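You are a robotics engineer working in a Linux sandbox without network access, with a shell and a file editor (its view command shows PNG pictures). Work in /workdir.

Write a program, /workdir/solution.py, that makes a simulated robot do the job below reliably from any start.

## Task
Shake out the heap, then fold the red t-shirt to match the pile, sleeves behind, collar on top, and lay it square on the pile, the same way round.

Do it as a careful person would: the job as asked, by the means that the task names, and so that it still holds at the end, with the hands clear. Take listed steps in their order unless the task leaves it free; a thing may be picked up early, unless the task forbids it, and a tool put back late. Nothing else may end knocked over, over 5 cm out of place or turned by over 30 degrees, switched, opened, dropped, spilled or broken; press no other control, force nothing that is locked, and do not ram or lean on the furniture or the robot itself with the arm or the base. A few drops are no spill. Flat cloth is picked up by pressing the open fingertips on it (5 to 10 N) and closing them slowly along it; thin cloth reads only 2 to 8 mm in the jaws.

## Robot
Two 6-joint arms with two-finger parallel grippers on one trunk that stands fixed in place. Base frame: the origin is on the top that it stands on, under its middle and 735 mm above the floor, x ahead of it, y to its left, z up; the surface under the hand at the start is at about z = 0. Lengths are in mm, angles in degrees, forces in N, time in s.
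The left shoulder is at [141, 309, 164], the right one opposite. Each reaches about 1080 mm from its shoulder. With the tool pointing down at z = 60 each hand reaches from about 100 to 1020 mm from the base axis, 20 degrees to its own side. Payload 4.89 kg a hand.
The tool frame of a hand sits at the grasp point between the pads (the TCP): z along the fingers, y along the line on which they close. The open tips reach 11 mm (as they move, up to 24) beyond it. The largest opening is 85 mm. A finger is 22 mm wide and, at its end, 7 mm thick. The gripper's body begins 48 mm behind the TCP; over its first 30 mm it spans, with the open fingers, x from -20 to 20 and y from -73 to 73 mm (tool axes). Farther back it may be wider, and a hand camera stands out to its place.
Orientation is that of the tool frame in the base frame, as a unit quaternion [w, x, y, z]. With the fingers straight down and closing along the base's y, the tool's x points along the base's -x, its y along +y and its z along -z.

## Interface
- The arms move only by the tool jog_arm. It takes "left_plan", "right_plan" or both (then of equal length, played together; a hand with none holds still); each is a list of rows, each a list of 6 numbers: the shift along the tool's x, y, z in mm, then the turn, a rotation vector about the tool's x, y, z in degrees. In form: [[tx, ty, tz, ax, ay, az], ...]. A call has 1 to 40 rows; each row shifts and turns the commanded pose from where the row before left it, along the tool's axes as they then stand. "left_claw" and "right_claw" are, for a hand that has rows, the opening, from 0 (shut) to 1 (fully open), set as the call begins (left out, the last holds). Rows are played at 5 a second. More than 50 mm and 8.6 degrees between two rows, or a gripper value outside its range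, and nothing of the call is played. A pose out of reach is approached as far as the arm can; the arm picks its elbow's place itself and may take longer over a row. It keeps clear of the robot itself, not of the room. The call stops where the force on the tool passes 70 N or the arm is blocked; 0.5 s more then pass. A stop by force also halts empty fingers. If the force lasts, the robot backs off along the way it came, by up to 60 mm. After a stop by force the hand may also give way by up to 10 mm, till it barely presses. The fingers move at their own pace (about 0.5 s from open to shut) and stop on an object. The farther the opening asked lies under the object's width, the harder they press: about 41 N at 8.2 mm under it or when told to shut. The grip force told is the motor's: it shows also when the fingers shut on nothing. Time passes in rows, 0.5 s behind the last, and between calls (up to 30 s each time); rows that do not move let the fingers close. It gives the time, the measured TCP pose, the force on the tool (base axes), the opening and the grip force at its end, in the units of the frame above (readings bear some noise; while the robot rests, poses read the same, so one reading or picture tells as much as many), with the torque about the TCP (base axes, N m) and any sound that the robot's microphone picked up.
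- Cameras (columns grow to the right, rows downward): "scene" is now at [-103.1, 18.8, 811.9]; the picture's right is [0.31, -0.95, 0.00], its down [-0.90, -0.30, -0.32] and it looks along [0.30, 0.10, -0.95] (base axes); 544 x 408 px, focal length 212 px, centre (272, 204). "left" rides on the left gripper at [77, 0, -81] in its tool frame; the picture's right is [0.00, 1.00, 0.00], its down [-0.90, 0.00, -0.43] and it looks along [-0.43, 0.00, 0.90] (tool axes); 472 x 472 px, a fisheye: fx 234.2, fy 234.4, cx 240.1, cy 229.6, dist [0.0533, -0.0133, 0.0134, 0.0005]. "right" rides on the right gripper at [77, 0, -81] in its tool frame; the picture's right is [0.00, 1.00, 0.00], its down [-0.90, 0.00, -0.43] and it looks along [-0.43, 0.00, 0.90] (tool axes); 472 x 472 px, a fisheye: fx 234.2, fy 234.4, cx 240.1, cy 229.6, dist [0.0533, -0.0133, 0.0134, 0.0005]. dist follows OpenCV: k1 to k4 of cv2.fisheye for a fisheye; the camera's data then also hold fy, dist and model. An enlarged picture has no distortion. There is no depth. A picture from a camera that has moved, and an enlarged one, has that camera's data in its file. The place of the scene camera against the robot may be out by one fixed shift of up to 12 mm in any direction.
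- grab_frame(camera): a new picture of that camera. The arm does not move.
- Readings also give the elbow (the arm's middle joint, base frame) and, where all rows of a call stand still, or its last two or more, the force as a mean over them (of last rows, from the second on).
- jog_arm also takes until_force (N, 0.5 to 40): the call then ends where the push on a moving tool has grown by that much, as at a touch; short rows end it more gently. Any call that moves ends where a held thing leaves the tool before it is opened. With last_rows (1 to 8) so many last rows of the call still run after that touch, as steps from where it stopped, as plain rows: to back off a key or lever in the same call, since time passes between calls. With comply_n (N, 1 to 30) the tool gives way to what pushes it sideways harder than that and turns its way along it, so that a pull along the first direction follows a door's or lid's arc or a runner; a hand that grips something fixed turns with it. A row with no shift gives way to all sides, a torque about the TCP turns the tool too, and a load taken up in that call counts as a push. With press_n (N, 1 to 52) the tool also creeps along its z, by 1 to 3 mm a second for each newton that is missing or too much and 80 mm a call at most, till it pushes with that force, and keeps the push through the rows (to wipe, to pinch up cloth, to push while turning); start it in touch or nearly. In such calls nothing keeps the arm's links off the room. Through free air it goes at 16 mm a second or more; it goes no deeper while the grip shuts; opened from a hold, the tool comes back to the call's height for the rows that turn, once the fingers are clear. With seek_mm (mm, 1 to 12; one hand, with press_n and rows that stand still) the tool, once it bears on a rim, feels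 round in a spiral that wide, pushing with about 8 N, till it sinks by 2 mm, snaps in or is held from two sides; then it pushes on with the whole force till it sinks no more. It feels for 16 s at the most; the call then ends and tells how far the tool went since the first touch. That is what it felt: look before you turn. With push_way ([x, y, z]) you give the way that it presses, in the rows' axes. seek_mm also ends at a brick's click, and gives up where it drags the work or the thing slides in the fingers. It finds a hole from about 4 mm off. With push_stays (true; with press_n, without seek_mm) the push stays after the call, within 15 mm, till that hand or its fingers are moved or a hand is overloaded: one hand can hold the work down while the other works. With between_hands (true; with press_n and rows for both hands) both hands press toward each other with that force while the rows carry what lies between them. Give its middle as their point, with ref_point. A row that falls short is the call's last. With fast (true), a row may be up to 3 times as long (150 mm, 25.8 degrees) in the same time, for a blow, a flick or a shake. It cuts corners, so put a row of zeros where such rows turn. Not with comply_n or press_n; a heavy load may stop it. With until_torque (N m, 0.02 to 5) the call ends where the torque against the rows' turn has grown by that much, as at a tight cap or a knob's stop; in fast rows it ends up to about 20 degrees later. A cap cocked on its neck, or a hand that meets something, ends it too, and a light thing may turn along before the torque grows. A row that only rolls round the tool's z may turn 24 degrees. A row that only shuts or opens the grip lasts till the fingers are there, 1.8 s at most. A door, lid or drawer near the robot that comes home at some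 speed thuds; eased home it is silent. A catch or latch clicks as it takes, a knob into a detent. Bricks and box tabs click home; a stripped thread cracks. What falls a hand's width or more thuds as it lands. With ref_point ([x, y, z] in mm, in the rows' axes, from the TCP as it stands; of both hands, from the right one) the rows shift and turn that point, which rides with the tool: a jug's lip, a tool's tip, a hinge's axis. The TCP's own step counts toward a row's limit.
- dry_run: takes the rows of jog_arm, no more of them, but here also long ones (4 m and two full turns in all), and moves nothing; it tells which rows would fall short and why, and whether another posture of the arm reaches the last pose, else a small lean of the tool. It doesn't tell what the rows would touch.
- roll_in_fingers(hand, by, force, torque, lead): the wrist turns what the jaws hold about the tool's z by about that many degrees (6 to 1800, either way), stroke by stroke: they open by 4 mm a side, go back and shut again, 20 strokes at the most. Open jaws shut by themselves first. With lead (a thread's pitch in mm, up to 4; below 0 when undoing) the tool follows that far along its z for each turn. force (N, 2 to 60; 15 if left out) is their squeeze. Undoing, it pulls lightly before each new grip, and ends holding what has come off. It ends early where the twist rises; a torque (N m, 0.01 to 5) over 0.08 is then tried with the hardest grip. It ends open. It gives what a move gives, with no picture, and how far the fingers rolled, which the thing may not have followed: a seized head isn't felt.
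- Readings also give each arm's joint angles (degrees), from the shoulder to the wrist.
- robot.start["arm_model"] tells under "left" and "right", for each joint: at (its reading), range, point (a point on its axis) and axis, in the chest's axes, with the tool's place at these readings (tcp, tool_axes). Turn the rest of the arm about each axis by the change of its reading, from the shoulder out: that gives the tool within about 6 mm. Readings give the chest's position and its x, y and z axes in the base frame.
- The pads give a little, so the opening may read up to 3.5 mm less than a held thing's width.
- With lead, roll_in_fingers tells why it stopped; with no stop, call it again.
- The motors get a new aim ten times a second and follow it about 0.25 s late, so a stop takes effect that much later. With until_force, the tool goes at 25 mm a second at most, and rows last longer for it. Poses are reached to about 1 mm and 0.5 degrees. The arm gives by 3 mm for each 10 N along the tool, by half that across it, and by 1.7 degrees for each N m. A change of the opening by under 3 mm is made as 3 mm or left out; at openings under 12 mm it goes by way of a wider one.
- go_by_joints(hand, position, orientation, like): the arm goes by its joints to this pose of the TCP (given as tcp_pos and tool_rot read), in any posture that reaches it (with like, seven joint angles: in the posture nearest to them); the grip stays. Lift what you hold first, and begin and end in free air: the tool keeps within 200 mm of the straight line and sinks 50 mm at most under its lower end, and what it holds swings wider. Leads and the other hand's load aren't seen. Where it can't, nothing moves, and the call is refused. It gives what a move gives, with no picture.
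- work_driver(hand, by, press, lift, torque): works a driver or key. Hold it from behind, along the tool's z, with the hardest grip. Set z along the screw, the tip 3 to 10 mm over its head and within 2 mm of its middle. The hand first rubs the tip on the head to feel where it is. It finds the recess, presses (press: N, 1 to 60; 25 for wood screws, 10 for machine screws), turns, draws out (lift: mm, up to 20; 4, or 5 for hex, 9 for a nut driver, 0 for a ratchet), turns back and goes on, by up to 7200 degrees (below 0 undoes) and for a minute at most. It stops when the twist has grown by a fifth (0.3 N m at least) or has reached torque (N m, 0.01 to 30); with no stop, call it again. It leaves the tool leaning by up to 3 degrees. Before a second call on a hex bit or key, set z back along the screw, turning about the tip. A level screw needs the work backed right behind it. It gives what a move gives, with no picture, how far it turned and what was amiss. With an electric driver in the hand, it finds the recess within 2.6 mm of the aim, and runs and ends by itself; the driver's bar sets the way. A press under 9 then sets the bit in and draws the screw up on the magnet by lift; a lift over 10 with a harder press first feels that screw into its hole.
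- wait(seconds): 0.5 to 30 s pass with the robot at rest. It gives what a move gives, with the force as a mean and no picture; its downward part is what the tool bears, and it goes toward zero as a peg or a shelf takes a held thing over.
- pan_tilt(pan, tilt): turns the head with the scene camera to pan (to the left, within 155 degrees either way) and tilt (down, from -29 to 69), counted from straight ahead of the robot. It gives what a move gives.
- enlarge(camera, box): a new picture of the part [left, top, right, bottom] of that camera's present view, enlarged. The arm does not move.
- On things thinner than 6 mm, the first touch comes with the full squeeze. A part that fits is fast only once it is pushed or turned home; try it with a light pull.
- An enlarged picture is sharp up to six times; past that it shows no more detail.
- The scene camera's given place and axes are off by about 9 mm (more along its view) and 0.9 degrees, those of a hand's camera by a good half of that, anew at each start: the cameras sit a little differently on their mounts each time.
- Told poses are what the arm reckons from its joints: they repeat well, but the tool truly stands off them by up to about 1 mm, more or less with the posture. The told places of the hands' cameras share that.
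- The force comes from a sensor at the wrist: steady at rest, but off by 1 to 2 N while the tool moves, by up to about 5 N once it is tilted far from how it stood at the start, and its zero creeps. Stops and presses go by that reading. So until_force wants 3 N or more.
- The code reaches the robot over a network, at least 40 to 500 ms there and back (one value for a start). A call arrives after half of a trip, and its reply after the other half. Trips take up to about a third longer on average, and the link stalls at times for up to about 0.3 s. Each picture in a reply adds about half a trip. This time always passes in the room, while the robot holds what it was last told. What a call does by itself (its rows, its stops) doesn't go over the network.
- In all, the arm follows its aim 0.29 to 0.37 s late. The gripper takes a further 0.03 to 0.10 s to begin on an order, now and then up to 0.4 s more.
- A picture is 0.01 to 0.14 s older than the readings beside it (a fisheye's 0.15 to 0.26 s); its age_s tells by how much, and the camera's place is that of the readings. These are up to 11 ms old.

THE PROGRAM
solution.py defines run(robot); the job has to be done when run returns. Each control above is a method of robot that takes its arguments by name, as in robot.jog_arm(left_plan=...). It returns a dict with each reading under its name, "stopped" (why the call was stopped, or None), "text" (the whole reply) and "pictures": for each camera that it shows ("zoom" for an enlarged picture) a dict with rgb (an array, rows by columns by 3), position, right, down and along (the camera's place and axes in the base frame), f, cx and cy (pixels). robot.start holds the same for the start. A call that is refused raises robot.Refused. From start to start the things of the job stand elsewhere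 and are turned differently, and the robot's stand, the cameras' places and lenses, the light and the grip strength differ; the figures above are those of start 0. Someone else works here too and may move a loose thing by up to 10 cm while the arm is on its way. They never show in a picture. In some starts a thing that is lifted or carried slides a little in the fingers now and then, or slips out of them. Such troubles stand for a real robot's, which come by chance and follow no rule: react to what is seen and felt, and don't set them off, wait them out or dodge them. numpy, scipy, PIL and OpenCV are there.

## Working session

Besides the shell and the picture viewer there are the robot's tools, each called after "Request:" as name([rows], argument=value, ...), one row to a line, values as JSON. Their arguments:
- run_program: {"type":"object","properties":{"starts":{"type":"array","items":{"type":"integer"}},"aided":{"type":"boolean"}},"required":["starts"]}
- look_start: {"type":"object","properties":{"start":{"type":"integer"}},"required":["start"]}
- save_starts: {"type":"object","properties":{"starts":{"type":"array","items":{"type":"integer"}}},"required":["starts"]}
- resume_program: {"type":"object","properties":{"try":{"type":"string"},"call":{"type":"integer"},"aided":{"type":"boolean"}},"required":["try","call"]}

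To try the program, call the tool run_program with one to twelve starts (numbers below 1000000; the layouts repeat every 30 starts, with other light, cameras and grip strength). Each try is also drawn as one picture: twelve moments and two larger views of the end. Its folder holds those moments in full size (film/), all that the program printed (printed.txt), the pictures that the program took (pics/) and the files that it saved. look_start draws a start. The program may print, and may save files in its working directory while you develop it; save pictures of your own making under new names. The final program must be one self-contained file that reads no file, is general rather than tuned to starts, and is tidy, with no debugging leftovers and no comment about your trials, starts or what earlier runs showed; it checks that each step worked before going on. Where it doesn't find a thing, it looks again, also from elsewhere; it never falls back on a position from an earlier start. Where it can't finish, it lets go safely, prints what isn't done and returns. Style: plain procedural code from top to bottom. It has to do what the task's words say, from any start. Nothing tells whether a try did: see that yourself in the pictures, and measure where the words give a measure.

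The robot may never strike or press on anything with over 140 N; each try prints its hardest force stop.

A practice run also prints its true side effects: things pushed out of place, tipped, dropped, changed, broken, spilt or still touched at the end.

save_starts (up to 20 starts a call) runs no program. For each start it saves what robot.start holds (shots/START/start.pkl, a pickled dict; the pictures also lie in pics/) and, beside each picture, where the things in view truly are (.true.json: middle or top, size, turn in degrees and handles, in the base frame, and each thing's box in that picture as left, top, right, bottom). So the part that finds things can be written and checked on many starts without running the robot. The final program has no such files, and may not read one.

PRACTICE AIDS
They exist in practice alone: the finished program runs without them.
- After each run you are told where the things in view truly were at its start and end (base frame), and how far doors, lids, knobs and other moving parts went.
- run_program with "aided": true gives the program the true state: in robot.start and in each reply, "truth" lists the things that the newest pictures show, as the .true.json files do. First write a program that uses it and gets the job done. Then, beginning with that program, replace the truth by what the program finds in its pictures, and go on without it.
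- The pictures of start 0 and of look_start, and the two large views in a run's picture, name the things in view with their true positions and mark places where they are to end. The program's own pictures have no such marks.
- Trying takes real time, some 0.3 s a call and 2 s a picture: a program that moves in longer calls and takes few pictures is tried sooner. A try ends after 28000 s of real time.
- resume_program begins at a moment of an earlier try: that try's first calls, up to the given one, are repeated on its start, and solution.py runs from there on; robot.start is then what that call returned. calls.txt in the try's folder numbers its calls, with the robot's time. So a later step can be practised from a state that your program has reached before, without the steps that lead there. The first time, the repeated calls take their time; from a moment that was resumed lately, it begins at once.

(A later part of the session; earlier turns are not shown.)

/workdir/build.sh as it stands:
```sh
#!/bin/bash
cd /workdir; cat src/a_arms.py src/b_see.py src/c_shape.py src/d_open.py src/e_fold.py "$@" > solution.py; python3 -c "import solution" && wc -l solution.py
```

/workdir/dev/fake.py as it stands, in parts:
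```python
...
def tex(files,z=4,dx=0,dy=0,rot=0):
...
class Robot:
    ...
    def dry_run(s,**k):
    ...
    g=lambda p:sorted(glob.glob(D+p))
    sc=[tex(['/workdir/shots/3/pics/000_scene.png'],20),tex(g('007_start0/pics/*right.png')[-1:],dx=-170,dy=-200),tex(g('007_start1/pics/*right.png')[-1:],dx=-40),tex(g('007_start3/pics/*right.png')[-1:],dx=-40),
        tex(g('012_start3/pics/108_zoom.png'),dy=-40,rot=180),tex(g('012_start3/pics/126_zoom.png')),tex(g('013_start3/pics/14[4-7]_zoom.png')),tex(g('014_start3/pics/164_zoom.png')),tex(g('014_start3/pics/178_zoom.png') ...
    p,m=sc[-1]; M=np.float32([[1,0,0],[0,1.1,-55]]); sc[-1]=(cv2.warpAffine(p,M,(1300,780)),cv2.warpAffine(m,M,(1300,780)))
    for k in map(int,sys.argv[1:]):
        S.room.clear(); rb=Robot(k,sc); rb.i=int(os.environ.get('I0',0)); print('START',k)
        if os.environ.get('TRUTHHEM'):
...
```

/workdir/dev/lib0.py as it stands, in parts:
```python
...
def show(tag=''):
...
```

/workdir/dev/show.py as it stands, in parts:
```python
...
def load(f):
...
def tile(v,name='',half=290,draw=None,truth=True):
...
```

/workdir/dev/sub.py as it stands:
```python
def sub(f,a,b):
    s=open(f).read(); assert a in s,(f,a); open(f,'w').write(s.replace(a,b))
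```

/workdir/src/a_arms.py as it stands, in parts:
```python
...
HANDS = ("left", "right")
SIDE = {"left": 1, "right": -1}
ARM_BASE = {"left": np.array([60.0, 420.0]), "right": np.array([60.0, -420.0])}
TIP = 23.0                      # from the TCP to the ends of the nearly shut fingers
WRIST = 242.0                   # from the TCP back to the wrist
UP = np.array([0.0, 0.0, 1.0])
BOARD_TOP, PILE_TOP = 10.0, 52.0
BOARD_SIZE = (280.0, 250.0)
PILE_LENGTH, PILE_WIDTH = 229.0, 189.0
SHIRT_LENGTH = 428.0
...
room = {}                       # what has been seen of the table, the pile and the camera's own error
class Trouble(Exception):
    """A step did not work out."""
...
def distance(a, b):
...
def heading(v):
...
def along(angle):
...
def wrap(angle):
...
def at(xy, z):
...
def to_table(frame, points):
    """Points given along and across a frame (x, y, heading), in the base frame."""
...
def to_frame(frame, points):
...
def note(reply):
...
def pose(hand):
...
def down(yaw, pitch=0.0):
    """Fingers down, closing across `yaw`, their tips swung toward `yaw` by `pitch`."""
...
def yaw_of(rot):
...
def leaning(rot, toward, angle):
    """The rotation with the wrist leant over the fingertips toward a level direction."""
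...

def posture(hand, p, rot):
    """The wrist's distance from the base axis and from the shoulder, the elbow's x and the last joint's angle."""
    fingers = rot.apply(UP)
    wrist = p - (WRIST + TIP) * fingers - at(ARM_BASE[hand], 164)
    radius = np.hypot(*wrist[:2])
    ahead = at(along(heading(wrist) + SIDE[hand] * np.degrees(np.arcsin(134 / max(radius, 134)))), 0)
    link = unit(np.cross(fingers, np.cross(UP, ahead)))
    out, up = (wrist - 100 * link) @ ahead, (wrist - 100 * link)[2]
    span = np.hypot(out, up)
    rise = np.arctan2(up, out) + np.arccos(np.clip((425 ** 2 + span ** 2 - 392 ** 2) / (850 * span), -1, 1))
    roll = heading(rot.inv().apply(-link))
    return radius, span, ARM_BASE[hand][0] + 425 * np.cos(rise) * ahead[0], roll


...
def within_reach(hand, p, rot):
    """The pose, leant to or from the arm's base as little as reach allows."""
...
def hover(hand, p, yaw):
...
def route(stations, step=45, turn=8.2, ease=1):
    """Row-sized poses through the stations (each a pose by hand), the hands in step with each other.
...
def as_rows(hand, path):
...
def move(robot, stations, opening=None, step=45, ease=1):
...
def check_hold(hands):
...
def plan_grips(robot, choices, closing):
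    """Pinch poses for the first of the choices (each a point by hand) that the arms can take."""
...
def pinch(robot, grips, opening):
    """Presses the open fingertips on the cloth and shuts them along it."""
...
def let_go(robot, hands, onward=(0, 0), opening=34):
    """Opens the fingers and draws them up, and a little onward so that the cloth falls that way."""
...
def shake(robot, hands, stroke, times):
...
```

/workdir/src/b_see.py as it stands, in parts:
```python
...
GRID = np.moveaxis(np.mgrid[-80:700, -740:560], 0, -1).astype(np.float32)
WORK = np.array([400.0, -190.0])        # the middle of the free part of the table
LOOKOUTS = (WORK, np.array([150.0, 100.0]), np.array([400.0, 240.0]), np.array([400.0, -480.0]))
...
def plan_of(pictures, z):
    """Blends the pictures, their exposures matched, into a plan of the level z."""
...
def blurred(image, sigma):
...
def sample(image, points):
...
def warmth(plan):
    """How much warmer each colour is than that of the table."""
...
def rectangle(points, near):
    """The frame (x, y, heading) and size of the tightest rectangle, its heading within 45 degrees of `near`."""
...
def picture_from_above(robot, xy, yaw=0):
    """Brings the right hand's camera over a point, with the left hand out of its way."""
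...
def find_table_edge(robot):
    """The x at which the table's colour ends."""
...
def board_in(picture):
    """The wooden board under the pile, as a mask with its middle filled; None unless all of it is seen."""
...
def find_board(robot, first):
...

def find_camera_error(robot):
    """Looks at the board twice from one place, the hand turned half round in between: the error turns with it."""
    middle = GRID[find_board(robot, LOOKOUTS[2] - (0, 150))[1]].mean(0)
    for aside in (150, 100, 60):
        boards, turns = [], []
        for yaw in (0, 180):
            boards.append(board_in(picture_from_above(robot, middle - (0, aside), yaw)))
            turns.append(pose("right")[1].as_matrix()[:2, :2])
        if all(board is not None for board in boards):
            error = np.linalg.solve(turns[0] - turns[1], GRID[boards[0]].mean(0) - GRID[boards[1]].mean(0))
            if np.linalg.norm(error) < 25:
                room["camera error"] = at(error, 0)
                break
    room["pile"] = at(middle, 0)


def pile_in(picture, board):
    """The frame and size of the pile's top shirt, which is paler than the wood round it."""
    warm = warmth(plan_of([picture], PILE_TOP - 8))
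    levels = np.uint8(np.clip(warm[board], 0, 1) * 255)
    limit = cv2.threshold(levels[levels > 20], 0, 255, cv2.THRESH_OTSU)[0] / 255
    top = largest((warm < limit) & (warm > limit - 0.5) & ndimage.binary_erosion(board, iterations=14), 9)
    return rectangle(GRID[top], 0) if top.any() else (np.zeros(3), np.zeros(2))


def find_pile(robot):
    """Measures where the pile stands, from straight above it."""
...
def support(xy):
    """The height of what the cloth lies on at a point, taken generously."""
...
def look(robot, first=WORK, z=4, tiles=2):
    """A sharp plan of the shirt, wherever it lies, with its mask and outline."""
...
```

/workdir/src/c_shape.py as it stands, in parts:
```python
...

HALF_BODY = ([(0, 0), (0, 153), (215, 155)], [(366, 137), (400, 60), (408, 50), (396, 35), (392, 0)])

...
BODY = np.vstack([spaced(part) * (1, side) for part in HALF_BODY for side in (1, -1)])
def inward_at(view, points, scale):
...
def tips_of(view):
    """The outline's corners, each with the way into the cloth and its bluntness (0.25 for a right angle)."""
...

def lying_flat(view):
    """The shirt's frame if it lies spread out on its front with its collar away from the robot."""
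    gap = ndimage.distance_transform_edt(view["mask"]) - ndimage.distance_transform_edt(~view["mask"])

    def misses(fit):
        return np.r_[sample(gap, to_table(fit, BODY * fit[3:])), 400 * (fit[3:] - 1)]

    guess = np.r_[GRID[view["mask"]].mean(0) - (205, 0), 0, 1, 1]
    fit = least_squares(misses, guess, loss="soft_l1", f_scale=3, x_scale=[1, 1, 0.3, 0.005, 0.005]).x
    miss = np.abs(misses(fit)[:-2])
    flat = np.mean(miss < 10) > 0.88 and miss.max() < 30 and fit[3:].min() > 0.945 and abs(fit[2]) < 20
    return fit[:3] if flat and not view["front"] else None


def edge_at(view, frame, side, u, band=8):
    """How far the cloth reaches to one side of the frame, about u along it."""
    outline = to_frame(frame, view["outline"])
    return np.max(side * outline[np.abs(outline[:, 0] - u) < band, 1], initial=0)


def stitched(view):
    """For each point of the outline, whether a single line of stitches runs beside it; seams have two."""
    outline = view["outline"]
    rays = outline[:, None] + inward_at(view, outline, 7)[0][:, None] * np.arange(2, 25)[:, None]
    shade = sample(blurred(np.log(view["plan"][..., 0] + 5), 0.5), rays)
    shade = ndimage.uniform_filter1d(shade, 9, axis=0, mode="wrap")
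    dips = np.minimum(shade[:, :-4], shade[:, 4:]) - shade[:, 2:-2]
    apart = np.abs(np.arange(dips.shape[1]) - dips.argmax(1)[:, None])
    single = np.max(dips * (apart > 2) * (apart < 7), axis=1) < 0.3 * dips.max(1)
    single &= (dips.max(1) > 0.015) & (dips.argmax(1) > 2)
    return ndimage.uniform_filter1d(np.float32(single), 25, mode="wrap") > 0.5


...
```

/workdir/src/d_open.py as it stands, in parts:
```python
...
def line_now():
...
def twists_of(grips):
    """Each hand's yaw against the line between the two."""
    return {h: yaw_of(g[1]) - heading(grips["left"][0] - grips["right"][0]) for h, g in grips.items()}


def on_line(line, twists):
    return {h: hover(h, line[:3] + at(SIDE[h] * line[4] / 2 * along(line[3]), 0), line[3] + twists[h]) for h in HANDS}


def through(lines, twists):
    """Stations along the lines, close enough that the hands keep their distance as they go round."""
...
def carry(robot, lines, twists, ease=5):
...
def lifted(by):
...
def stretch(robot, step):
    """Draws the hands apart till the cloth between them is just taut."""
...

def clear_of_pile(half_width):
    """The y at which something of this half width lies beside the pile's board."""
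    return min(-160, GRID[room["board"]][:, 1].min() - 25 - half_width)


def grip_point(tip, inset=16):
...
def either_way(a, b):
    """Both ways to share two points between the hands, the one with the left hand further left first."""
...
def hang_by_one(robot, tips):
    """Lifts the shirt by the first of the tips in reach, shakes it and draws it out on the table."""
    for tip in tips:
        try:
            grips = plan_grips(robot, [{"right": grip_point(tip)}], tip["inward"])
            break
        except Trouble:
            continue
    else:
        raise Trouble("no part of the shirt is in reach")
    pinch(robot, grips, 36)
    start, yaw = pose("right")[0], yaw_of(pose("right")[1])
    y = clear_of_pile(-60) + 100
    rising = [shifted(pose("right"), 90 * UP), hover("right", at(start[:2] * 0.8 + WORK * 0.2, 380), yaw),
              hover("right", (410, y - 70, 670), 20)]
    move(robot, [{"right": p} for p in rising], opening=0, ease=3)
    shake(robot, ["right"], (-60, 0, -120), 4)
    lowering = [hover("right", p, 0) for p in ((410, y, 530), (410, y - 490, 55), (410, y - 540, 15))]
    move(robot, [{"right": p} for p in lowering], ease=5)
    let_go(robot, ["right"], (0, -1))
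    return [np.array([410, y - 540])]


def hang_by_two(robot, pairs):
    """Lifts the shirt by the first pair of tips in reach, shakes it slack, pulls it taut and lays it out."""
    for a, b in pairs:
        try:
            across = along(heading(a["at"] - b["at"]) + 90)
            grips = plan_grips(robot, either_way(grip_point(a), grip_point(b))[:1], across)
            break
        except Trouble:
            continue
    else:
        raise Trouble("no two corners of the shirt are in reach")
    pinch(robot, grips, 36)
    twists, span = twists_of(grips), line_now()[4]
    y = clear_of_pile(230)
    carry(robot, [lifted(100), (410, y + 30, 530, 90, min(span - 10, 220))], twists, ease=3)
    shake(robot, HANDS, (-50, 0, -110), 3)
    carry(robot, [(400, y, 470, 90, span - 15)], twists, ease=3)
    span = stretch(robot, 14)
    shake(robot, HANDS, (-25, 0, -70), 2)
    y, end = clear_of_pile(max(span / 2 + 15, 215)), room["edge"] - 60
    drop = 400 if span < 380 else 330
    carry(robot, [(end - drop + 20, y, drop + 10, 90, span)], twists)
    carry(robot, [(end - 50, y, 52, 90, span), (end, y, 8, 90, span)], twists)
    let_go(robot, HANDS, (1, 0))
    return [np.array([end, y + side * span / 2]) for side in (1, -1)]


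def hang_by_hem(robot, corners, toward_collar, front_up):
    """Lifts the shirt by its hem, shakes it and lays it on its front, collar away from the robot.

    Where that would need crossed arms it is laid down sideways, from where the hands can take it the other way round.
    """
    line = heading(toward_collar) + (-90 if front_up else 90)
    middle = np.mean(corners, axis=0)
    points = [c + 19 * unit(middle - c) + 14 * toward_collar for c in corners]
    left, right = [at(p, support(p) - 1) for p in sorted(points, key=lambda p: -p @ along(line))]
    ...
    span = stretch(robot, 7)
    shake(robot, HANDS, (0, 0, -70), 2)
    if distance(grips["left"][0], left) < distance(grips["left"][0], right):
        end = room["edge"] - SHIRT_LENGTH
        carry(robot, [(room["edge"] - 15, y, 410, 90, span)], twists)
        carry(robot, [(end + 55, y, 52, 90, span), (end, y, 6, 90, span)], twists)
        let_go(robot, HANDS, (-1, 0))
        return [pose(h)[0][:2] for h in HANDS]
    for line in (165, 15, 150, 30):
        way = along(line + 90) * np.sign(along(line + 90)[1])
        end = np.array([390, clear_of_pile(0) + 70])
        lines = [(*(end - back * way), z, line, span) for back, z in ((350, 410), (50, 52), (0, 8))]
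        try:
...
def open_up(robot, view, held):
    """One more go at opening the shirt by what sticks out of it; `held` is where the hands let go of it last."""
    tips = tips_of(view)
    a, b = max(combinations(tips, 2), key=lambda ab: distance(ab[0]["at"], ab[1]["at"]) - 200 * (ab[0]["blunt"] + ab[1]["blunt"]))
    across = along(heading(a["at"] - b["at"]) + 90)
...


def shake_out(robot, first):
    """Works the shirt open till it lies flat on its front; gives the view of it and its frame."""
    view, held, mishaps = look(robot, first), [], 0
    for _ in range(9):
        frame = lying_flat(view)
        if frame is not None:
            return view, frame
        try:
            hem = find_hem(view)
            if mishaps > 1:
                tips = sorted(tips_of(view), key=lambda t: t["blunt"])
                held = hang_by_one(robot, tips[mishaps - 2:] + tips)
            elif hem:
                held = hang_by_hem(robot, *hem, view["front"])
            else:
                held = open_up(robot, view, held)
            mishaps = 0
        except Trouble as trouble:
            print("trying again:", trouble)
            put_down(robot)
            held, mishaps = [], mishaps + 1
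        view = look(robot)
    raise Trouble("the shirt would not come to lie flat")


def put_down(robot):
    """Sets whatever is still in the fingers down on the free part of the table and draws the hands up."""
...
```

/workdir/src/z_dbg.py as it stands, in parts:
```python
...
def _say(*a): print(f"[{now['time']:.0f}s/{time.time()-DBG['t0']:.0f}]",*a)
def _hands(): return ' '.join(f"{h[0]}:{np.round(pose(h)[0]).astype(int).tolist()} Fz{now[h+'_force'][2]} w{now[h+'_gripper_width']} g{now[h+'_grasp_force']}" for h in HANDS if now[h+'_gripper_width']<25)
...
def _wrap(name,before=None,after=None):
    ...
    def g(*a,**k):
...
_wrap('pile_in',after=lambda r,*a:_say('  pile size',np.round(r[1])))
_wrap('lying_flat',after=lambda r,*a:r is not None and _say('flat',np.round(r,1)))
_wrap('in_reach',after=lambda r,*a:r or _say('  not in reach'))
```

```bash
cd /workdir; python3 - <<'E'
import sys; sys.path.insert(0,'dev')
from sub import sub
s=open('src/b_see.py').read()
a=s.index('def find_camera_error'); b=s.index('def pile_in')
s=s[:a]+'''def board_edges(picture, board):
    """The board's middle and length, from where its colour falls off most steeply."""
    r, _, b = cv2.split(blurred(plan_of([picture], BOARD_TOP), 1.0))
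    frame, size = rectangle(GRID[board], 0)
    ends = []
    for k in range(4):
        out = size[k % 2] / 2 + np.arange(-9, 9, 0.25)
        band = np.stack(np.meshgrid(out, np.arange(-105, 105, 3), indexing="ij"), -1)
        fall = -np.gradient(sample((r - b) / (r + b + 1), to_table(frame + (0, 0, 90 * k), band)).mean(1))
        ends.append(np.average(out, weights=np.clip(fall - fall.max() / 2, 1e-9, None)))
    return to_table(frame, np.subtract(ends[:2], ends[2:]) / 2), ends[0] + ends[2]


def find_camera_error(robot):
    """Looks at the board twice from one place, the hand turned half round in between.

    The camera's error to the side turns with the hand; its error in height shows in the board's length.
    """
    middle = GRID[find_board(robot, LOOKOUTS[2] - (0, 150))[1]].mean(0)
    room["pile"] = at(middle, 0)
    for aside in (150, 100, 60):
        sights = []
        for yaw in (0, 180):
            picture = picture_from_above(robot, middle - (0, aside), yaw)
            board = board_in(picture)
            if board is not None:
                sights.append((*board_edges(picture, board), pose("right")[1].as_matrix()))
        if len(sights) == 2:
            middles, lengths, turns = map(np.array, zip(*sights))
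            too_high = (lengths.mean() / BOARD_SIZE[0] - 1) * (picture["position"][2] - BOARD_TOP)
            error = np.linalg.solve([*(turns[0] - turns[1])[:2], turns.mean(0)[2]], at(middles[0] - middles[1], too_high))
            if np.linalg.norm(error) < 30:
                room["camera error"] = error
                return


'''+s[b:]
open('src/b_see.py','w').write(s)

# ---- shape
s=open('src/c_shape.py').read()
s=s.replace('HALF_BODY = ([(0, 0), (0, 153), (215, 155)], [(366, 137), (400, 60), (408, 50), (396, 35), (392, 0)])','HALF_BODY = ([(0, 0), (0, 153), (215, 153)], [(380, 137), (418, 60), (428, 50), (416, 35), (411, 0)])')
a=s.index('def lying_flat'); b=s.index('def edge_at'); c=s.index('def stitched')
edge_at=s[b:c]
s=s[:a]+edge_at+'''def stitches(view):
    """How strongly a dark thread shows beside each point of the outline, from 4 mm inside it on."""
    rays = view["outline"][:, None] + inward_at(view, view["outline"], 7)[0][:, None] * np.arange(2, 25)[:, None]
    shade = sample(blurred(np.log(view["plan"][..., 0] + 5), 0.5), rays)
    shade = ndimage.uniform_filter1d(shade, 9, axis=0, mode="wrap")
    return np.minimum(shade[:, :-4], shade[:, 4:]) - shade[:, 2:-2]


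def stretches(view, shortest, longest):
    """The outline's fairly straight stretches from corner to corner: the corners, the points' indices and places."""
    outline = view["outline"]
    for a, b in permutations(tips_of(view), 2):
        arc = (a["index"] + np.arange((b["index"] - a["index"]) % len(outline))) % len(outline)
        places = to_frame(np.r_[a["at"], heading(b["at"] - a["at"])], outline[arc])
        if shortest < distance(a["at"], b["at"]) < longest and np.abs(places[:, 1]).max() < 45 and len(arc) < 1.2 * longest:
            yield a, b, arc, places


def find_hem(view, near=()):
    """The hem's two corners if they lie open: a single line of stitches joins them, where a seam has two.

    Corners at the two points `near`, where the hem was laid, count as well.
    """
    dips = stitches(view)
    apart = np.abs(np.arange(dips.shape[1]) - dips.argmax(1)[:, None])
    single = np.max(dips * (apart > 2) * (apart < 7), axis=1) < 0.3 * dips.max(1)
    single &= (dips.max(1) > 0.015) & (dips.argmax(1) > 1)
    single = ndimage.uniform_filter1d(np.float32(single), 25, mode="wrap") > 0.5
    hems = []
    for a, b, arc, places in stretches(view, 215, 335):
        runs, count = ndimage.label(single[arc])
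        length = max((np.ptp(places[runs == k + 1, 0]) for k in range(count)), default=0)
        laid = len(near) == 2 and all(min(distance(tip["at"], p) for p in near) < 50 for tip in (a, b))
        if (length > 122 or laid) and view["mask"].sum() > 72000:
            hems.append((length + 100 * laid - 400 * (a["blunt"] + b["blunt"]), a, b))
    return max(hems, key=lambda hem: hem[0])[1:] if hems else None


def find_collar(view, near):
    """The middle between the collar's two tips, if its whole band shows at the outline about there."""
    band = stitches(view)[:, 5:15].max(1) > 0.012
    for a, b, arc, places in stretches(view, 82, 125):
        middle = (a["at"] + b["at"]) / 2
        if distance(middle, near) < 28 and band[arc].mean() > 0.75 and 6 < np.abs(places[:, 1]).max() < 32:
            return middle
    return None


def lying_flat(view, leeway):
    """The shirt's frame if it lies smooth on its front with its collar out and away from the robot."""
    gap = ndimage.distance_transform_edt(view["mask"]) - ndimage.distance_transform_edt(~view["mask"])

    def misses(fit):
        return np.r_[sample(gap, to_table(fit, BODY * fit[3:])), 400 * (fit[3:] - 1)]

    guess = np.r_[GRID[view["mask"]].mean(0) - (215, 0), 0, 1, 1]
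    fit = least_squares(misses, guess, loss="soft_l1", f_scale=3, x_scale=[1, 1, 0.3, 0.005, 0.005]).x
    miss = np.abs(misses(fit)[:-2])
    if view["front"] or abs(fit[2]) > 12 or np.mean(miss < 10) < 0.88 or miss.max() > 30 or fit[3:].min() < 0.945 - 0.02 * leeway:
        return None
    shade = np.log(view["plan"][..., 0] + 5)
    chest = to_table(fit, np.moveaxis(np.mgrid[200:380:2, -90:90:2], 0, -1))
    crease = np.percentile(np.abs(sample(blurred(shade, 6) - blurred(shade, 2), chest)), 98)
    collar = find_collar(view, to_table(fit, (SHIRT_LENGTH * fit[3], 0)))
    if crease > 0.035 * (1 + leeway) or (collar is None and leeway < 1):
        return None
    return fit[:3] if collar is None else np.r_[fit[:2], heading(collar - fit[:2])]
'''
open('src/c_shape.py','w').write(s)

# ---- opening
s=open('src/d_open.py').read()
s=s.replace('''def clear_of_pile(half_width):
    """The y at which something of this half width lies beside the pile's board."""
    return min(-160, GRID[room["board"]][:, 1].min() - 25 - half_width)
''','''def clear_of_pile(half_width, from_x=0):
    """The y at which something of this half width lies beside the pile's board, or beside its part beyond an x."""
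    board = GRID[room["board"]]
    return min(-140, board[board[:, 0] > from_x, 1].min(initial=500) - 25 - half_width)
''')
s=s.replace('y = clear_of_pile(-60) + 100','y = -60')
s=s.replace('clear_of_pile(max(span / 2 + 15, 215))','clear_of_pile(max(span / 2 + 35, 215))')
a=s.index('def hang_by_hem'); b=s.index('    for line in (165')
s=s[:a]+'''def hang_by_hem(robot, view, corners):
    """Lifts the shirt by its hem, shakes it and draws it over the table's edge till it lies on its front.

    Where that would need crossed arms it is laid down sideways, from where the hands can take it the other way round.
    """
    toward_collar = along(heading(corners[0]["at"] - corners[1]["at"]) + 90)
    toward_collar *= np.sign((GRID[view["mask"]].mean(0) - corners[0]["at"]) @ toward_collar)
    line = heading(toward_collar) + (-90 if view["front"] else 90)
    left, right = sorted((grip_point(corner, 21) for corner in corners), key=lambda p: -p[:2] @ along(line))
    choices = [{"left": left, "right": right}, {"left": right, "right": left}]
    grips = plan_grips(robot, choices if abs(wrap(line - 85)) < 115 else choices[1:], toward_collar)
    pinch(robot, grips, 34)
    twists, y = twists_of(grips), min(clear_of_pile(165), clear_of_pile(205, from_x=400))
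    carry(robot, [lifted(100), (440, y - 20, 490, 90, line_now()[4] - 12)], twists)
    span = stretch(robot, 7)
    shake(robot, HANDS, (0, 0, -70), 2)
    if distance(grips["left"][0], left) < distance(grips["left"][0], right):
        beyond, end = room["edge"] + 45, room["edge"] - SHIRT_LENGTH + 16
        carry(robot, [(beyond, y, 470, 90, span), (beyond, y, LOW, 90, span)], twists)
        carry(robot, [(end + 110, y, 45, 90, span), (end + 40, y, 25, 90, span), (end, y, 6, 90, span)], twists)
        let_go(robot, HANDS, (-1, 0))
        return [pose(h)[0][:2] for h in HANDS]
'''+s[b:]
s=s.replace('end = np.array([390, clear_of_pile(0) + 70])','end = np.array([390, -90])')
s=s.replace('''    a, b = max(combinations(tips, 2), key=lambda ab''','''    if len(tips) < 2:
        raise Trouble("the shirt shows no corners")
    a, b = max(combinations(tips, 2), key=lambda ab''')
a=s.index('def shake_out'); b=s.index('def put_down')
s=s[:a]+'''def shake_out(robot, first):
    """Works the shirt open till it lies flat on its front; gives the view of it and its frame."""
    held, done = [], []
    for _ in range(24):
        view = look(robot, WORK if done else first)
        frame = lying_flat(view, leeway=max(0, done.count("hem") - 3) / 4)
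        if frame is not None:
            return view, frame
        try:
            hem = find_hem(view, held if done[-1:] == ["hem"] else ())
            if done[-4:] == ["hem"] * 4 or done[-2:] == ["mishap"] * 2 or (not hem and done[-3:] == ["corners"] * 3):
                tips = sorted(tips_of(view), key=lambda t: t["blunt"])
                held, step = hang_by_one(robot, tips[done.count("mishap") % 3:] + tips), "afresh"
            elif hem:
                held, step = hang_by_hem(robot, view, hem), "hem"
            else:
                held, step = open_up(robot, view, held), "corners"
        except Trouble as trouble:
            print("trying again:", trouble)
            put_down(robot)
            held, step = [], "mishap"
        done.append(step)
    raise Trouble("the shirt would not come to lie flat")


'''+s[b:]
open('src/d_open.py','w').write(s)
E
cat > src/e_fold.py <<'E'


# ---------------------------------------------------------------- folding

def take(robot, choices, closing, opening):
    """Pinches at the first of the choices in reach, and once more if the fingers come up empty."""
    for deeper in (0, 1.5):
        grips = plan_grips(robot, [{h: p - deeper * UP for h, p in points.items()} for points in choices], closing)
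        try:
            pinch(robot, grips, opening)
            return grips
        except Trouble:
            let_go(robot, grips, opening=opening)
    raise Trouble("the fingers get no hold on the cloth")


def fold_over(robot, choices, closing, opening):
    """Pinches the cloth and turns it over in a low arc; each choice gives the hands a start and an end point."""
    grips = take(robot, [{h: ends[0] for h, ends in choice.items()} for choice in choices], closing, opening)
    arcs = {}
    for h, (start, rot) in grips.items():
        end = min((ends for choice in choices for ends in choice.values()), key=lambda ends: distance(ends[0], start))[1]
        onward, height = (end - start)[:2], max(0.38 * distance(start, end), 26)
        arcs[h] = [within_reach(h, start + (end - start) * t + UP * height * 4 * t * (1 - t), leaning(rot, onward, 40 * t))
                   for t in (1 - np.cos(np.pi * np.arange(1, 8) / 7)) / 2]
    move(robot, [dict(zip(arcs, poses)) for poses in zip(*arcs.values())], opening=0)
    check_hold(grips)
    let_go(robot, grips, onward, opening=30)


def fold_side(robot, view, frame, side):
    """Folds one side, with its sleeve, onto the back."""
    ways = []
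    for u, fold in ((320, PILE_WIDTH / 2 + 3), (28, PILE_WIDTH / 2 - 6)):
        v = edge_at(view, frame, side, u) - 12
        while support(to_table(frame, (u, side * (v + 10)))) > 0:
            v -= 2
        start, end = to_table(frame, [(u, side * v), (u, side * (2 * fold - v))])
        ways.append((at(start, -1), at(end, 17)))
    fold_over(robot, [dict(zip(HANDS, ways)), dict(zip(HANDS, ways[::-1]))], along(frame[2] + 90), 30)
    for _ in range(3):
        view = look(robot, tiles=1)
        outline = to_frame(frame, view["outline"]) * (1, side)
        u, v = outline[outline[:, 1].argmax()]
        if v < PILE_WIDTH / 2 + 14:
            return view
        start, end = to_table(frame, [(u, side * (v - 10)), (u, side * (PILE_WIDTH - v - 15))])
        fold_over(robot, [{h: (at(start, 0), at(end, 20))} for h in HANDS[::side]], along(frame[2] + 90), 30)
    raise Trouble("a side of the shirt does not stay folded")


def fold_hem(robot, view, frame):
    """Folds the hem up onto the back, so far that the shirt is as long as the pile."""
    outline = to_frame(frame, view["outline"])
    hem = outline[np.abs(outline[:, 1]) < 40, 0].min(initial=40) + 17
    reach = 2 * (outline[:, 0].max() - PILE_LENGTH - 20) - hem
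    ways = {}
    for h in HANDS:
        v = SIDE[h] * (edge_at(view, frame, SIDE[h], 45) - 24)
        start, end = to_table(frame, [(hem, v), (reach, v)])
        ways[h] = (at(start, 0), at(end, 30))
    fold_over(robot, [ways], along(frame[2]), 36)
    size = rectangle(look(robot, z=12, tiles=1)["outline"], frame[2])[1]
    if np.any(np.abs(size - (PILE_LENGTH, PILE_WIDTH)) > 24):
        raise Trouble(f"the folded shirt measures {np.round(size)}")


# ---------------------------------------------------------------- onto the pile

def lift_by_fold(robot, view, toward_collar, z):
    """Lifts the folded shirt by its fold till it hangs with its front to the robot; gives its length and the twists."""
    frame, (length, _) = rectangle(view["outline"], toward_collar)
    outline = to_frame(frame, view["outline"])
    fold = outline[outline[:, 0] < 40 - length / 2]
    points = []
    for side in (1, -1):
        v = (fold[:, 1].max() + fold[:, 1].min()) / 2 + side * (np.ptp(fold[:, 1]) / 2 - 24)
        points.append(at(to_table(frame, (fold[np.abs(fold[:, 1] - v) < 5, 0].min() + 15, v)), z))
    twists = twists_of(take(robot, either_way(*points)[:1], along(frame[2]), 46))
    *start, _, line, span = line_now()
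    rising = [(*(start + on * along(frame[2])), z + up, line, span) for on, up in ((70, 110), (130, length + 30))]
    carry(robot, rising, twists, ease=3)
    return length, twists


def lay_on_pile(robot, length, twists):
    """Sets the hanging shirt's collar on that of the pile and lays the rest down behind it."""
    pile, high, (x, y, _, line, span) = room["pile"], PILE_TOP + length + 20, line_now()
    carry(robot, [(x, y, high, line, span), (*to_table(pile, (-length / 2 - 5, 0)), high, pile[2] + 90, span)], twists)
    stations = through([(*to_table(pile, (-length / 2, 0)), high - 25, pile[2] + 90, span)], twists)
    for back, z in ((64, 73), (19, 18)):
        stations.append({h: within_reach(h, at(to_table(pile, (length / 2 - back, SIDE[h] * span / 2)), PILE_TOP + z),
                                         leaning(down(pile[2] + 90 + twists[h]), along(pile[2]), 30)) for h in HANDS})
    move(robot, stations, step=30, ease=3)
    check_hold(HANDS)
    let_go(robot, HANDS, along(pile[2]), opening=36)


def off_the_pile(view):
    """How far the shirt's four edges lie outside those of the pile: far, left, near and right."""
    outline = to_frame(room["pile"], view["outline"])
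    return np.r_[outline.max(0), -outline.min(0)] - np.tile((PILE_LENGTH / 2, PILE_WIDTH / 2), 2)


def fold_and_stack(robot, first):
    view, frame = shake_out(robot, first)
    for side in (1, -1):
        view = fold_side(robot, view, frame, side)
    fold_hem(robot, view, frame)
    find_pile(robot)
    lay_on_pile(robot, *lift_by_fold(robot, look(robot, z=12, tiles=1), frame[2], 2))
    view = look(robot, room["pile"][:2], z=PILE_TOP + 12)
    if np.abs(off_the_pile(view)).max() > 15:
        lay_on_pile(robot, *lift_by_fold(robot, view, room["pile"][2] + 180, PILE_TOP + 3))
        view = look(robot, room["pile"][:2], z=PILE_TOP + 12)


def run(robot):
    note(robot.start)
    try:
        find_table_edge(robot)
        find_camera_error(robot)
        find_table_edge(robot)
        find_pile(robot)
        fold_and_stack(robot, LOOKOUTS[1])
    except Trouble as trouble:
        put_down(robot)
        print("not done:", trouble)
E
cat >> src/z_dbg.py <<'E'
_wrap('find_camera_error',after=lambda r,*a:_say('camerr',np.round(room.get('camera error',0),1)))
_wrap('off_the_pile',after=lambda r,*a:_say('off pile',np.round(r)))
_wrap('lift_by_fold',after=lambda r,*a:_say('  lifted',round(r[0]),_hands()))
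_wrap('fold_over',before=lambda robot,ch,*a:_say('  fold_over',[np.round(e[0]).astype(int).tolist() for e in ch[0].values()]))
_run=run
def run(robot):
    global LOW
    note(robot.start); LOW=90 if int(robot.start['right_tcp_pos'][0]*10)%2 else 260; _say('LOW',LOW)
    _run(robot)
E
sed -i "s/_wrap('in_reach'.*//" src/z_dbg.py
cat >> src/z_dbg.py <<'E'
def in_reach(robot, stations):
    paths = route(stations, step=200, turn=45)
    try: t=robot.dry_run(**{h + "_plan": as_rows(h, p) for h, p in paths.items()})["text"]
    except robot.Refused as e: _say('  refused',e); return False
    if 'fall short' in t: _say('  not in reach',[np.round(g[0]).astype(int).tolist() for g in stations[-1].values()],t[:100])
    return 'fall short' not in t
E
sed -i 's/range(24)/range(9)/' src/d_open.py
./build.sh src/z_dbg.py
cat > dev/thflat.py <<'E'
import sys,glob; sys.path[:0]=['/workdir','/workdir/dev']
import numpy as np,cv2,show,cache,solution as S
lf=S.lying_flat; S._say=lambda *a:0
for f in sys.argv[1:]:
    v=cache.get(f); t=v['truth']
    if v['mask'].sum()<72000: continue
    h=S.find_hem(v); e=None
    if h and t:
        H=np.array(t['own_corners'][:2])[:,:2]; a,b=h; e=round(min(max(S.distance(a['at'],H[0]),S.distance(b['at'],H[1])),max(S.distance(a['at'],H[1]),S.distance(b['at'],H[0]))))
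    print(show.nm(f),v['mask'].sum()//100,'hem',e if t else bool(h),'flat',[lf(v,l) is not None for l in (0,.5,1)],'collar',t and S.find_collar(v,np.array(t['neck'][:2])+(12,0)) is not None)
E
python3 dev/thflat.py runs/017_*/view*.pkl | grep -v "hem None flat \[False, False, False\] collar False"
```

```text
989 solution.py
017s10/03 949 hem 23 flat [False, False, False] collar False
017s10/04 1159 hem 44 flat [False, False, False] collar False
017s10/05 1313 hem None flat [False, False, False] collar True
017s10/06 1064 hem 10 flat [False, False, False] collar False
017s10/07 1208 hem 14 flat [False, False, False] collar True
017s10/08 1280 hem 19 flat [True, True, True] collar True
017s10/09 989 hem 26 flat [False, False, False] collar True
017s10/10 794 hem None flat [False, False, False] collar True
017s11/02 827 hem None flat [False, False, False] collar True
017s11/03 1146 hem 20 flat [False, False, False] collar True
017s11/04 1247 hem 23 flat [False, False, False] collar False
017s11/05 1285 hem 23 flat [False, False, False] collar False
017s11/06 1070 hem 60 flat [False, False, False] collar False
017s14/03 869 hem 34 flat [False, False, False] collar False
017s14/06 1047 hem None flat [False, False, False] collar True
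017s14/07 1289 hem 25 flat [False, False, False] collar False
017s14/08 1302 hem 32 flat [True, True, True] collar True
017s15/03 984 hem 22 flat [False, False, False] collar True
017s15/04 1214 hem 32 flat [False, False, False] collar False
017s15/05 1334 hem None flat [True, True, True] collar True
017s15/06 1066 hem None flat [False, False, False] collar True
017s4/03 1081 hem 14 flat [False, False, False] collar True
017s4/04 1331 hem 12 flat [False, False, False] collar False
017s4/05 1242 hem 8 flat [False, False, False] collar False
017s4/06 1417 hem 18 flat [False, False, True] collar False
017s5/03 794 hem 3 flat [False, False, False] collar False
017s5/04 842 hem 5 flat [False, False, False] collar False
017s5/05 1231 hem 72 flat [False, False, False] collar True
017s5/06 1263 hem 15 flat [False, False, False] collar False
017s5/07 1286 hem 13 flat [False, False, True] collar False
017s5/08 1034 hem 67 flat [False, False, False] collar False
017s6/03 1036 hem None flat [False, False, False] collar True
017s6/04 1274 hem 15 flat [False, False, False] collar True
017s6/06 1241 hem None flat [False, False, False] collar True
017s6/07 1232 hem None flat [False, False, False] collar True
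017s6/08 1224 hem None flat [False, False, False] collar True
017s6/09 1206 hem None flat [False, False, False] collar True
017s6/10 1247 hem 38 flat [False, False, False] collar True
017s7/03 1106 hem 14 flat [False, False, False] collar True
017s7/04 1300 hem 25 flat [False, False, False] collar False
017s7/05 1060 hem 70 flat [False, False, False] collar False
017s8/04 1286 hem 23 flat [False, False, False] collar True
017s8/05 1310 hem 10 flat [False, False, True] collar False
017s8/06 1035 hem 65 flat [False, False, False] collar False
```

```bash
cd /workdir; sed -i 's/done\[-4:\] == \["hem"\] \* 4/done[-5:] == ["hem"] * 5/' src/d_open.py; ./build.sh src/z_dbg.py; python3 - <<'E'
import sys; sys.path.insert(0,'dev')
s=open('dev/fake.py').read()
a=s.index("    sc=[tex("); b=s.index("    for k in map")
s=s[:a]+'''    def tv(f,dx=0,dy=0,z=None):
        import show; v=show.load(D+f+'.pkl'); M=np.float32([[1,0,dy],[0,1,dx]])
        return cv2.warpAffine(np.float32(v['plan']),M,(1300,780)),cv2.warpAffine(np.uint8(v['mask']),M,(1300,780))
    sc=[tv('017_start4/view01'),tv('017_start4/view02'),tv('017_start4/view03'),tv('017_start4/view04'),tv('017_start4/view05'),tv('017_start11/view05'),tv('017_start14/view08'),tv('017_start14/view09'),tv('017_start14/view10'),tv('017_start14/view11'),tv('017_start14/view11',-110,420)]
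'''+s[b:]
s=s.replace("S.room.clear(); rb","S.room.clear(); rb")
open('dev/fake.py','w').write(s)
E
timeout 550 python3 dev/fake.py 8 2>&1 | tail -80;  I0=6 timeout 550 python3 dev/fake.py 1 7 9 19 21 2>&1 | grep -E "START|!!|not done|Error|again|camerr|line"
```

```text
989 solution.py
START 8
[0s/3] LOW 90
[2s/3] edge 615.0
[11s/4] camerr [-0.1 -0.1  1. ]
[16s/5] edge 615.0
[18s/5]   pile size [229. 190.]
[18s/5] pile [439.1 182.1   9. ] []
[20s/6] view 1 area 289 front False open None top None
Traceback (most recent call last):
  File "/workdir/dev/fake.py", line 91, in <module>
    S.run(rb)
    ~~~~~^^^^
  File "/workdir/solution.py", line 983, in run
    _run(robot)
    ~~~~^^^^^^^
  File "/workdir/solution.py", line 935, in run
    fold_and_stack(robot, LOOKOUTS[1])
    ~~~~~~~~~~~~~~^^^^^^^^^^^^^^^^^^^^
  File "/workdir/solution.py", line 916, in fold_and_stack
    view, frame = shake_out(robot, first)
                  ~~~~~~~~~^^^^^^^^^^^^^^
  File "/workdir/solution.py", line 782, in shake_out
    frame = lying_flat(view, leeway=max(0, done.count("hem") - 3) / 4)
  File "/workdir/solution.py", line 960, in g
    if after: after(r,*a,**k)
              ~~~~~^^^^^^^^^^
TypeError: <lambda>() got an unexpected keyword argument 'leeway'
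START 1
[10s/4] camerr [-0.2 -0.1  1. ]
  File "/workdir/dev/fake.py", line 91, in <module>
  File "/workdir/solution.py", line 983, in run
  File "/workdir/solution.py", line 935, in run
  File "/workdir/solution.py", line 916, in fold_and_stack
  File "/workdir/solution.py", line 782, in shake_out
  File "/workdir/solution.py", line 960, in g
TypeError: <lambda>() got an unexpected keyword argument 'leeway'
```

```bash
cd /workdir; sed -i "s/_wrap('lying_flat',after=lambda r,\*a:/_wrap('lying_flat',after=lambda r,*a,**k:/" src/z_dbg.py; ./build.sh src/z_dbg.py; timeout 550 python3 dev/fake.py 8 2>&1 | tail -80;  I0=6 timeout 550 python3 dev/fake.py 1 7 9 19 21 2>&1 | grep -E "START|!!|not done|Error|again|camerr|line"
```

```text
989 solution.py
START 8
[0s/3] LOW 90
[2s/3] edge 615.0
[11s/4] camerr [-0.1 -0.1  1. ]
[16s/4] edge 615.0
[18s/4]   pile size [229. 190.]
[18s/4] pile [439.1 182.1   9. ] []
[20s/5] view 1 area 289 front False open None top None
[20s/5] hang_by_one
[25s/5]   pinched r:[170, 31, -1] Fz0.0 w4 g0
[38s/5]   release r:[410, -600, 15] Fz0.0 w4 g0
[43s/6] view 2 area 773 front False open None top None
[43s/6] hang_by_two
[50s/6]   pinched l:[283, -347, -1] Fz0.0 w4 g0 r:[414, -604, -1] Fz-0.0 w4 g0
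[59s/6]   span 329 None
[68s/6]   release l:[555, -28, 8] Fz0.0 w4 g0 r:[555, -358, 8] Fz-0.0 w4 g0
[72s/7] view 3 area 1075 front False open None top None
[72s/7] hang_by_hem
[80s/7]   pinched l:[566, 36, -1] Fz0.0 w4 g0 r:[341, -30, -1] Fz-0.0 w4 g0
[87s/7]   span 265 None
[97s/7]   release l:[203, -42, 6] Fz-0.0 w4 g0 r:[203, -307, 6] Fz0.0 w4 g0
[102s/8] view 4 area 1325 front True open None top None
[102s/8] hang_by_hem
[108s/8]   pinched l:[214, -39, -1] Fz0.0 w4 g0 r:[213, -317, 4] Fz-0.0 w4 g0
[114s/9]   span 294 None
Traceback (most recent call last):
  File "/workdir/dev/fake.py", line 91, in <module>
    S.run(rb)
    ~~~~~^^^^
  File "/workdir/solution.py", line 983, in run
    _run(robot)
    ~~~~^^^^^^^
  File "/workdir/solution.py", line 935, in run
    fold_and_stack(robot, LOOKOUTS[1])
    ~~~~~~~~~~~~~~^^^^^^^^^^^^^^^^^^^^
  File "/workdir/solution.py", line 916, in fold_and_stack
    view, frame = shake_out(robot, first)
                  ~~~~~~~~~^^^^^^^^^^^^^^
  File "/workdir/solution.py", line 791, in shake_out
    held, step = hang_by_hem(robot, view, hem), "hem"
                 ~~~~~~~~~~~^^^^^^^^^^^^^^^^^^
  File "/workdir/solution.py", line 959, in g
    r=f(*a,**k)
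  File "/workdir/solution.py", line 748, in hang_by_hem
    if in_reach(robot, stations):
       ~~~~~~~~^^^^^^^^^^^^^^^^^
  File "/workdir/solution.py", line 986, in in_reach
    try: t=robot.dry_run(**{h + "_plan": as_rows(h, p) for h, p in paths.items()})["text"]
           ~~~~~~~~~~~~~^^^^^^^^^^^^^^^^^^^^^^^^^^^^^^^^^^^^^^^^^^^^^^^^^^^^^^^^^^
  File "/workdir/dev/fake.py", line 48, in dry_run
    r=np.array(r); assert len(r)<=40 and np.linalg.norm(r[:,:3],axis=1).sum()<4000 and np.linalg.norm(r[:,3:],axis=1).sum()<720
                          ^^^^^^^^^^^^^^^^^^^^^^^^^^^^^^^^^^^^^^^^^^^^^^^^^^^^^^^^^^^^^^^^^^^^^^^^^^^^^^^^^^^^^^^^^^^^^^^^^^^^^
AssertionError
START 1
[10s/4] camerr [-0.2 -0.1  1. ]
not done: the shirt would not come to lie flat
START 7
   !! right scene 6 [512. 302. 486.] [749. 817. 282. -49.]
not done: the pile is not to be found
START 9
   !! right scene 6 [512. 302. 486.] [749. 817. 282. -49.]
not done: the pile is not to be found
START 19
   !! left scene 6 [360. 477. 300.] [ 306.  416. -114.  -38.]
   !! right scene 6 [512. 302. 486.] [749. 817. 282. -49.]
not done: the pile is not to be found
START 21
   !! right scene 6 [512. 302. 486.] [749. 817. 282. -49.]
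not done: the pile is not to be found
```

```bash
cd /workdir; python3 - <<'E'
import sys; sys.path.insert(0,'dev')
from sub import sub
sub('src/a_arms.py','''def posture(hand, p, rot):
    """The wrist's distance from the base axis and from the shoulder, the elbow's x and the last joint's angle."""
    fingers = rot.apply(UP)
    wrist = p - (WRIST + TIP) * fingers - at(ARM_BASE[hand], 164)
    radius = np.hypot(*wrist[:2])
    ahead = at(along(heading(wrist) + SIDE[hand] * np.degrees(np.arcsin(134 / max(radius, 134)))), 0)
''','''def bearing(hand, p):
    """The heading of the arm whose wrist is over p."""
    reach = p[:2] - ARM_BASE[hand]
    return heading(reach) + SIDE[hand] * np.degrees(np.arcsin(134 / max(np.linalg.norm(reach), 134)))


def posture(hand, p, rot):
    """The wrist's distance from the base axis and from the shoulder, the elbow's x and the last joint's angle."""
    fingers = rot.apply(UP)
    ahead = at(along(bearing(hand, p - (WRIST + TIP) * fingers)), 0)
    wrist = p - (WRIST + TIP) * fingers - at(ARM_BASE[hand], 164)
    radius = np.hypot(*wrist[:2])
''')
sub('src/d_open.py','''    return {h: yaw_of(g[1]) - heading(grips["left"][0] - grips["right"][0]) for h, g in grips.items()}


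def on_line(line, twists):
    return {h: hover(h, line[:3] + at(SIDE[h] * line[4] / 2 * along(line[3]), 0), line[3] + twists[h]) for h in HANDS}
''','''    return {h: bearing(h, p) + wrap(yaw_of(rot) - bearing(h, p)) - line_now()[3] for h, (p, rot) in grips.items()}


def on_line(line, twists):
    """The hands' poses at the line's ends; they turn with it as far as their wrists allow."""
    ends = {h: line[:3] + at(SIDE[h] * line[4] / 2 * along(line[3]), 0) for h in HANDS}
    return {h: hover(h, p, np.clip(line[3] + twists[h], bearing(h, p) - 150, bearing(h, p) + 150)) for h, p in ends.items()}
''')
E
./build.sh src/z_dbg.py; cat > /tmp/a.py <<'E'
import sys,glob,json,re; sys.path[:0]=['/workdir','/workdir/dev']
import numpy as np,cv2,geo,solution as S,show,fake
v=show.load('/workdir/runs/017_start14/view08.pkl')
rb=fake.Robot(7,[(np.float32(v['plan']),np.uint8(v['mask']))]); S.note(rb.start); S.room['edge']=615
p=S.picture_from_above(rb,np.array([400.,240])); pl=S.plan_of([p],10); w=S.warmth(pl)
print(w[400+80,290+740],w[400+80,185+740],S.board_in(p)); cv2.imwrite('/tmp/t.png',np.uint8(pl)[...,::-1])
E
cd /tmp/fk; python3 /tmp/a.py
```

```text
997 solution.py
0.3190881 0.3191397 [[False False False ... False False False]
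 [False False False ... False False False]
 [False False False ... False False False]
 ...
 [False False False ... False False False]
 [False False False ... False False False]
 [False False False ... False False False]]
```

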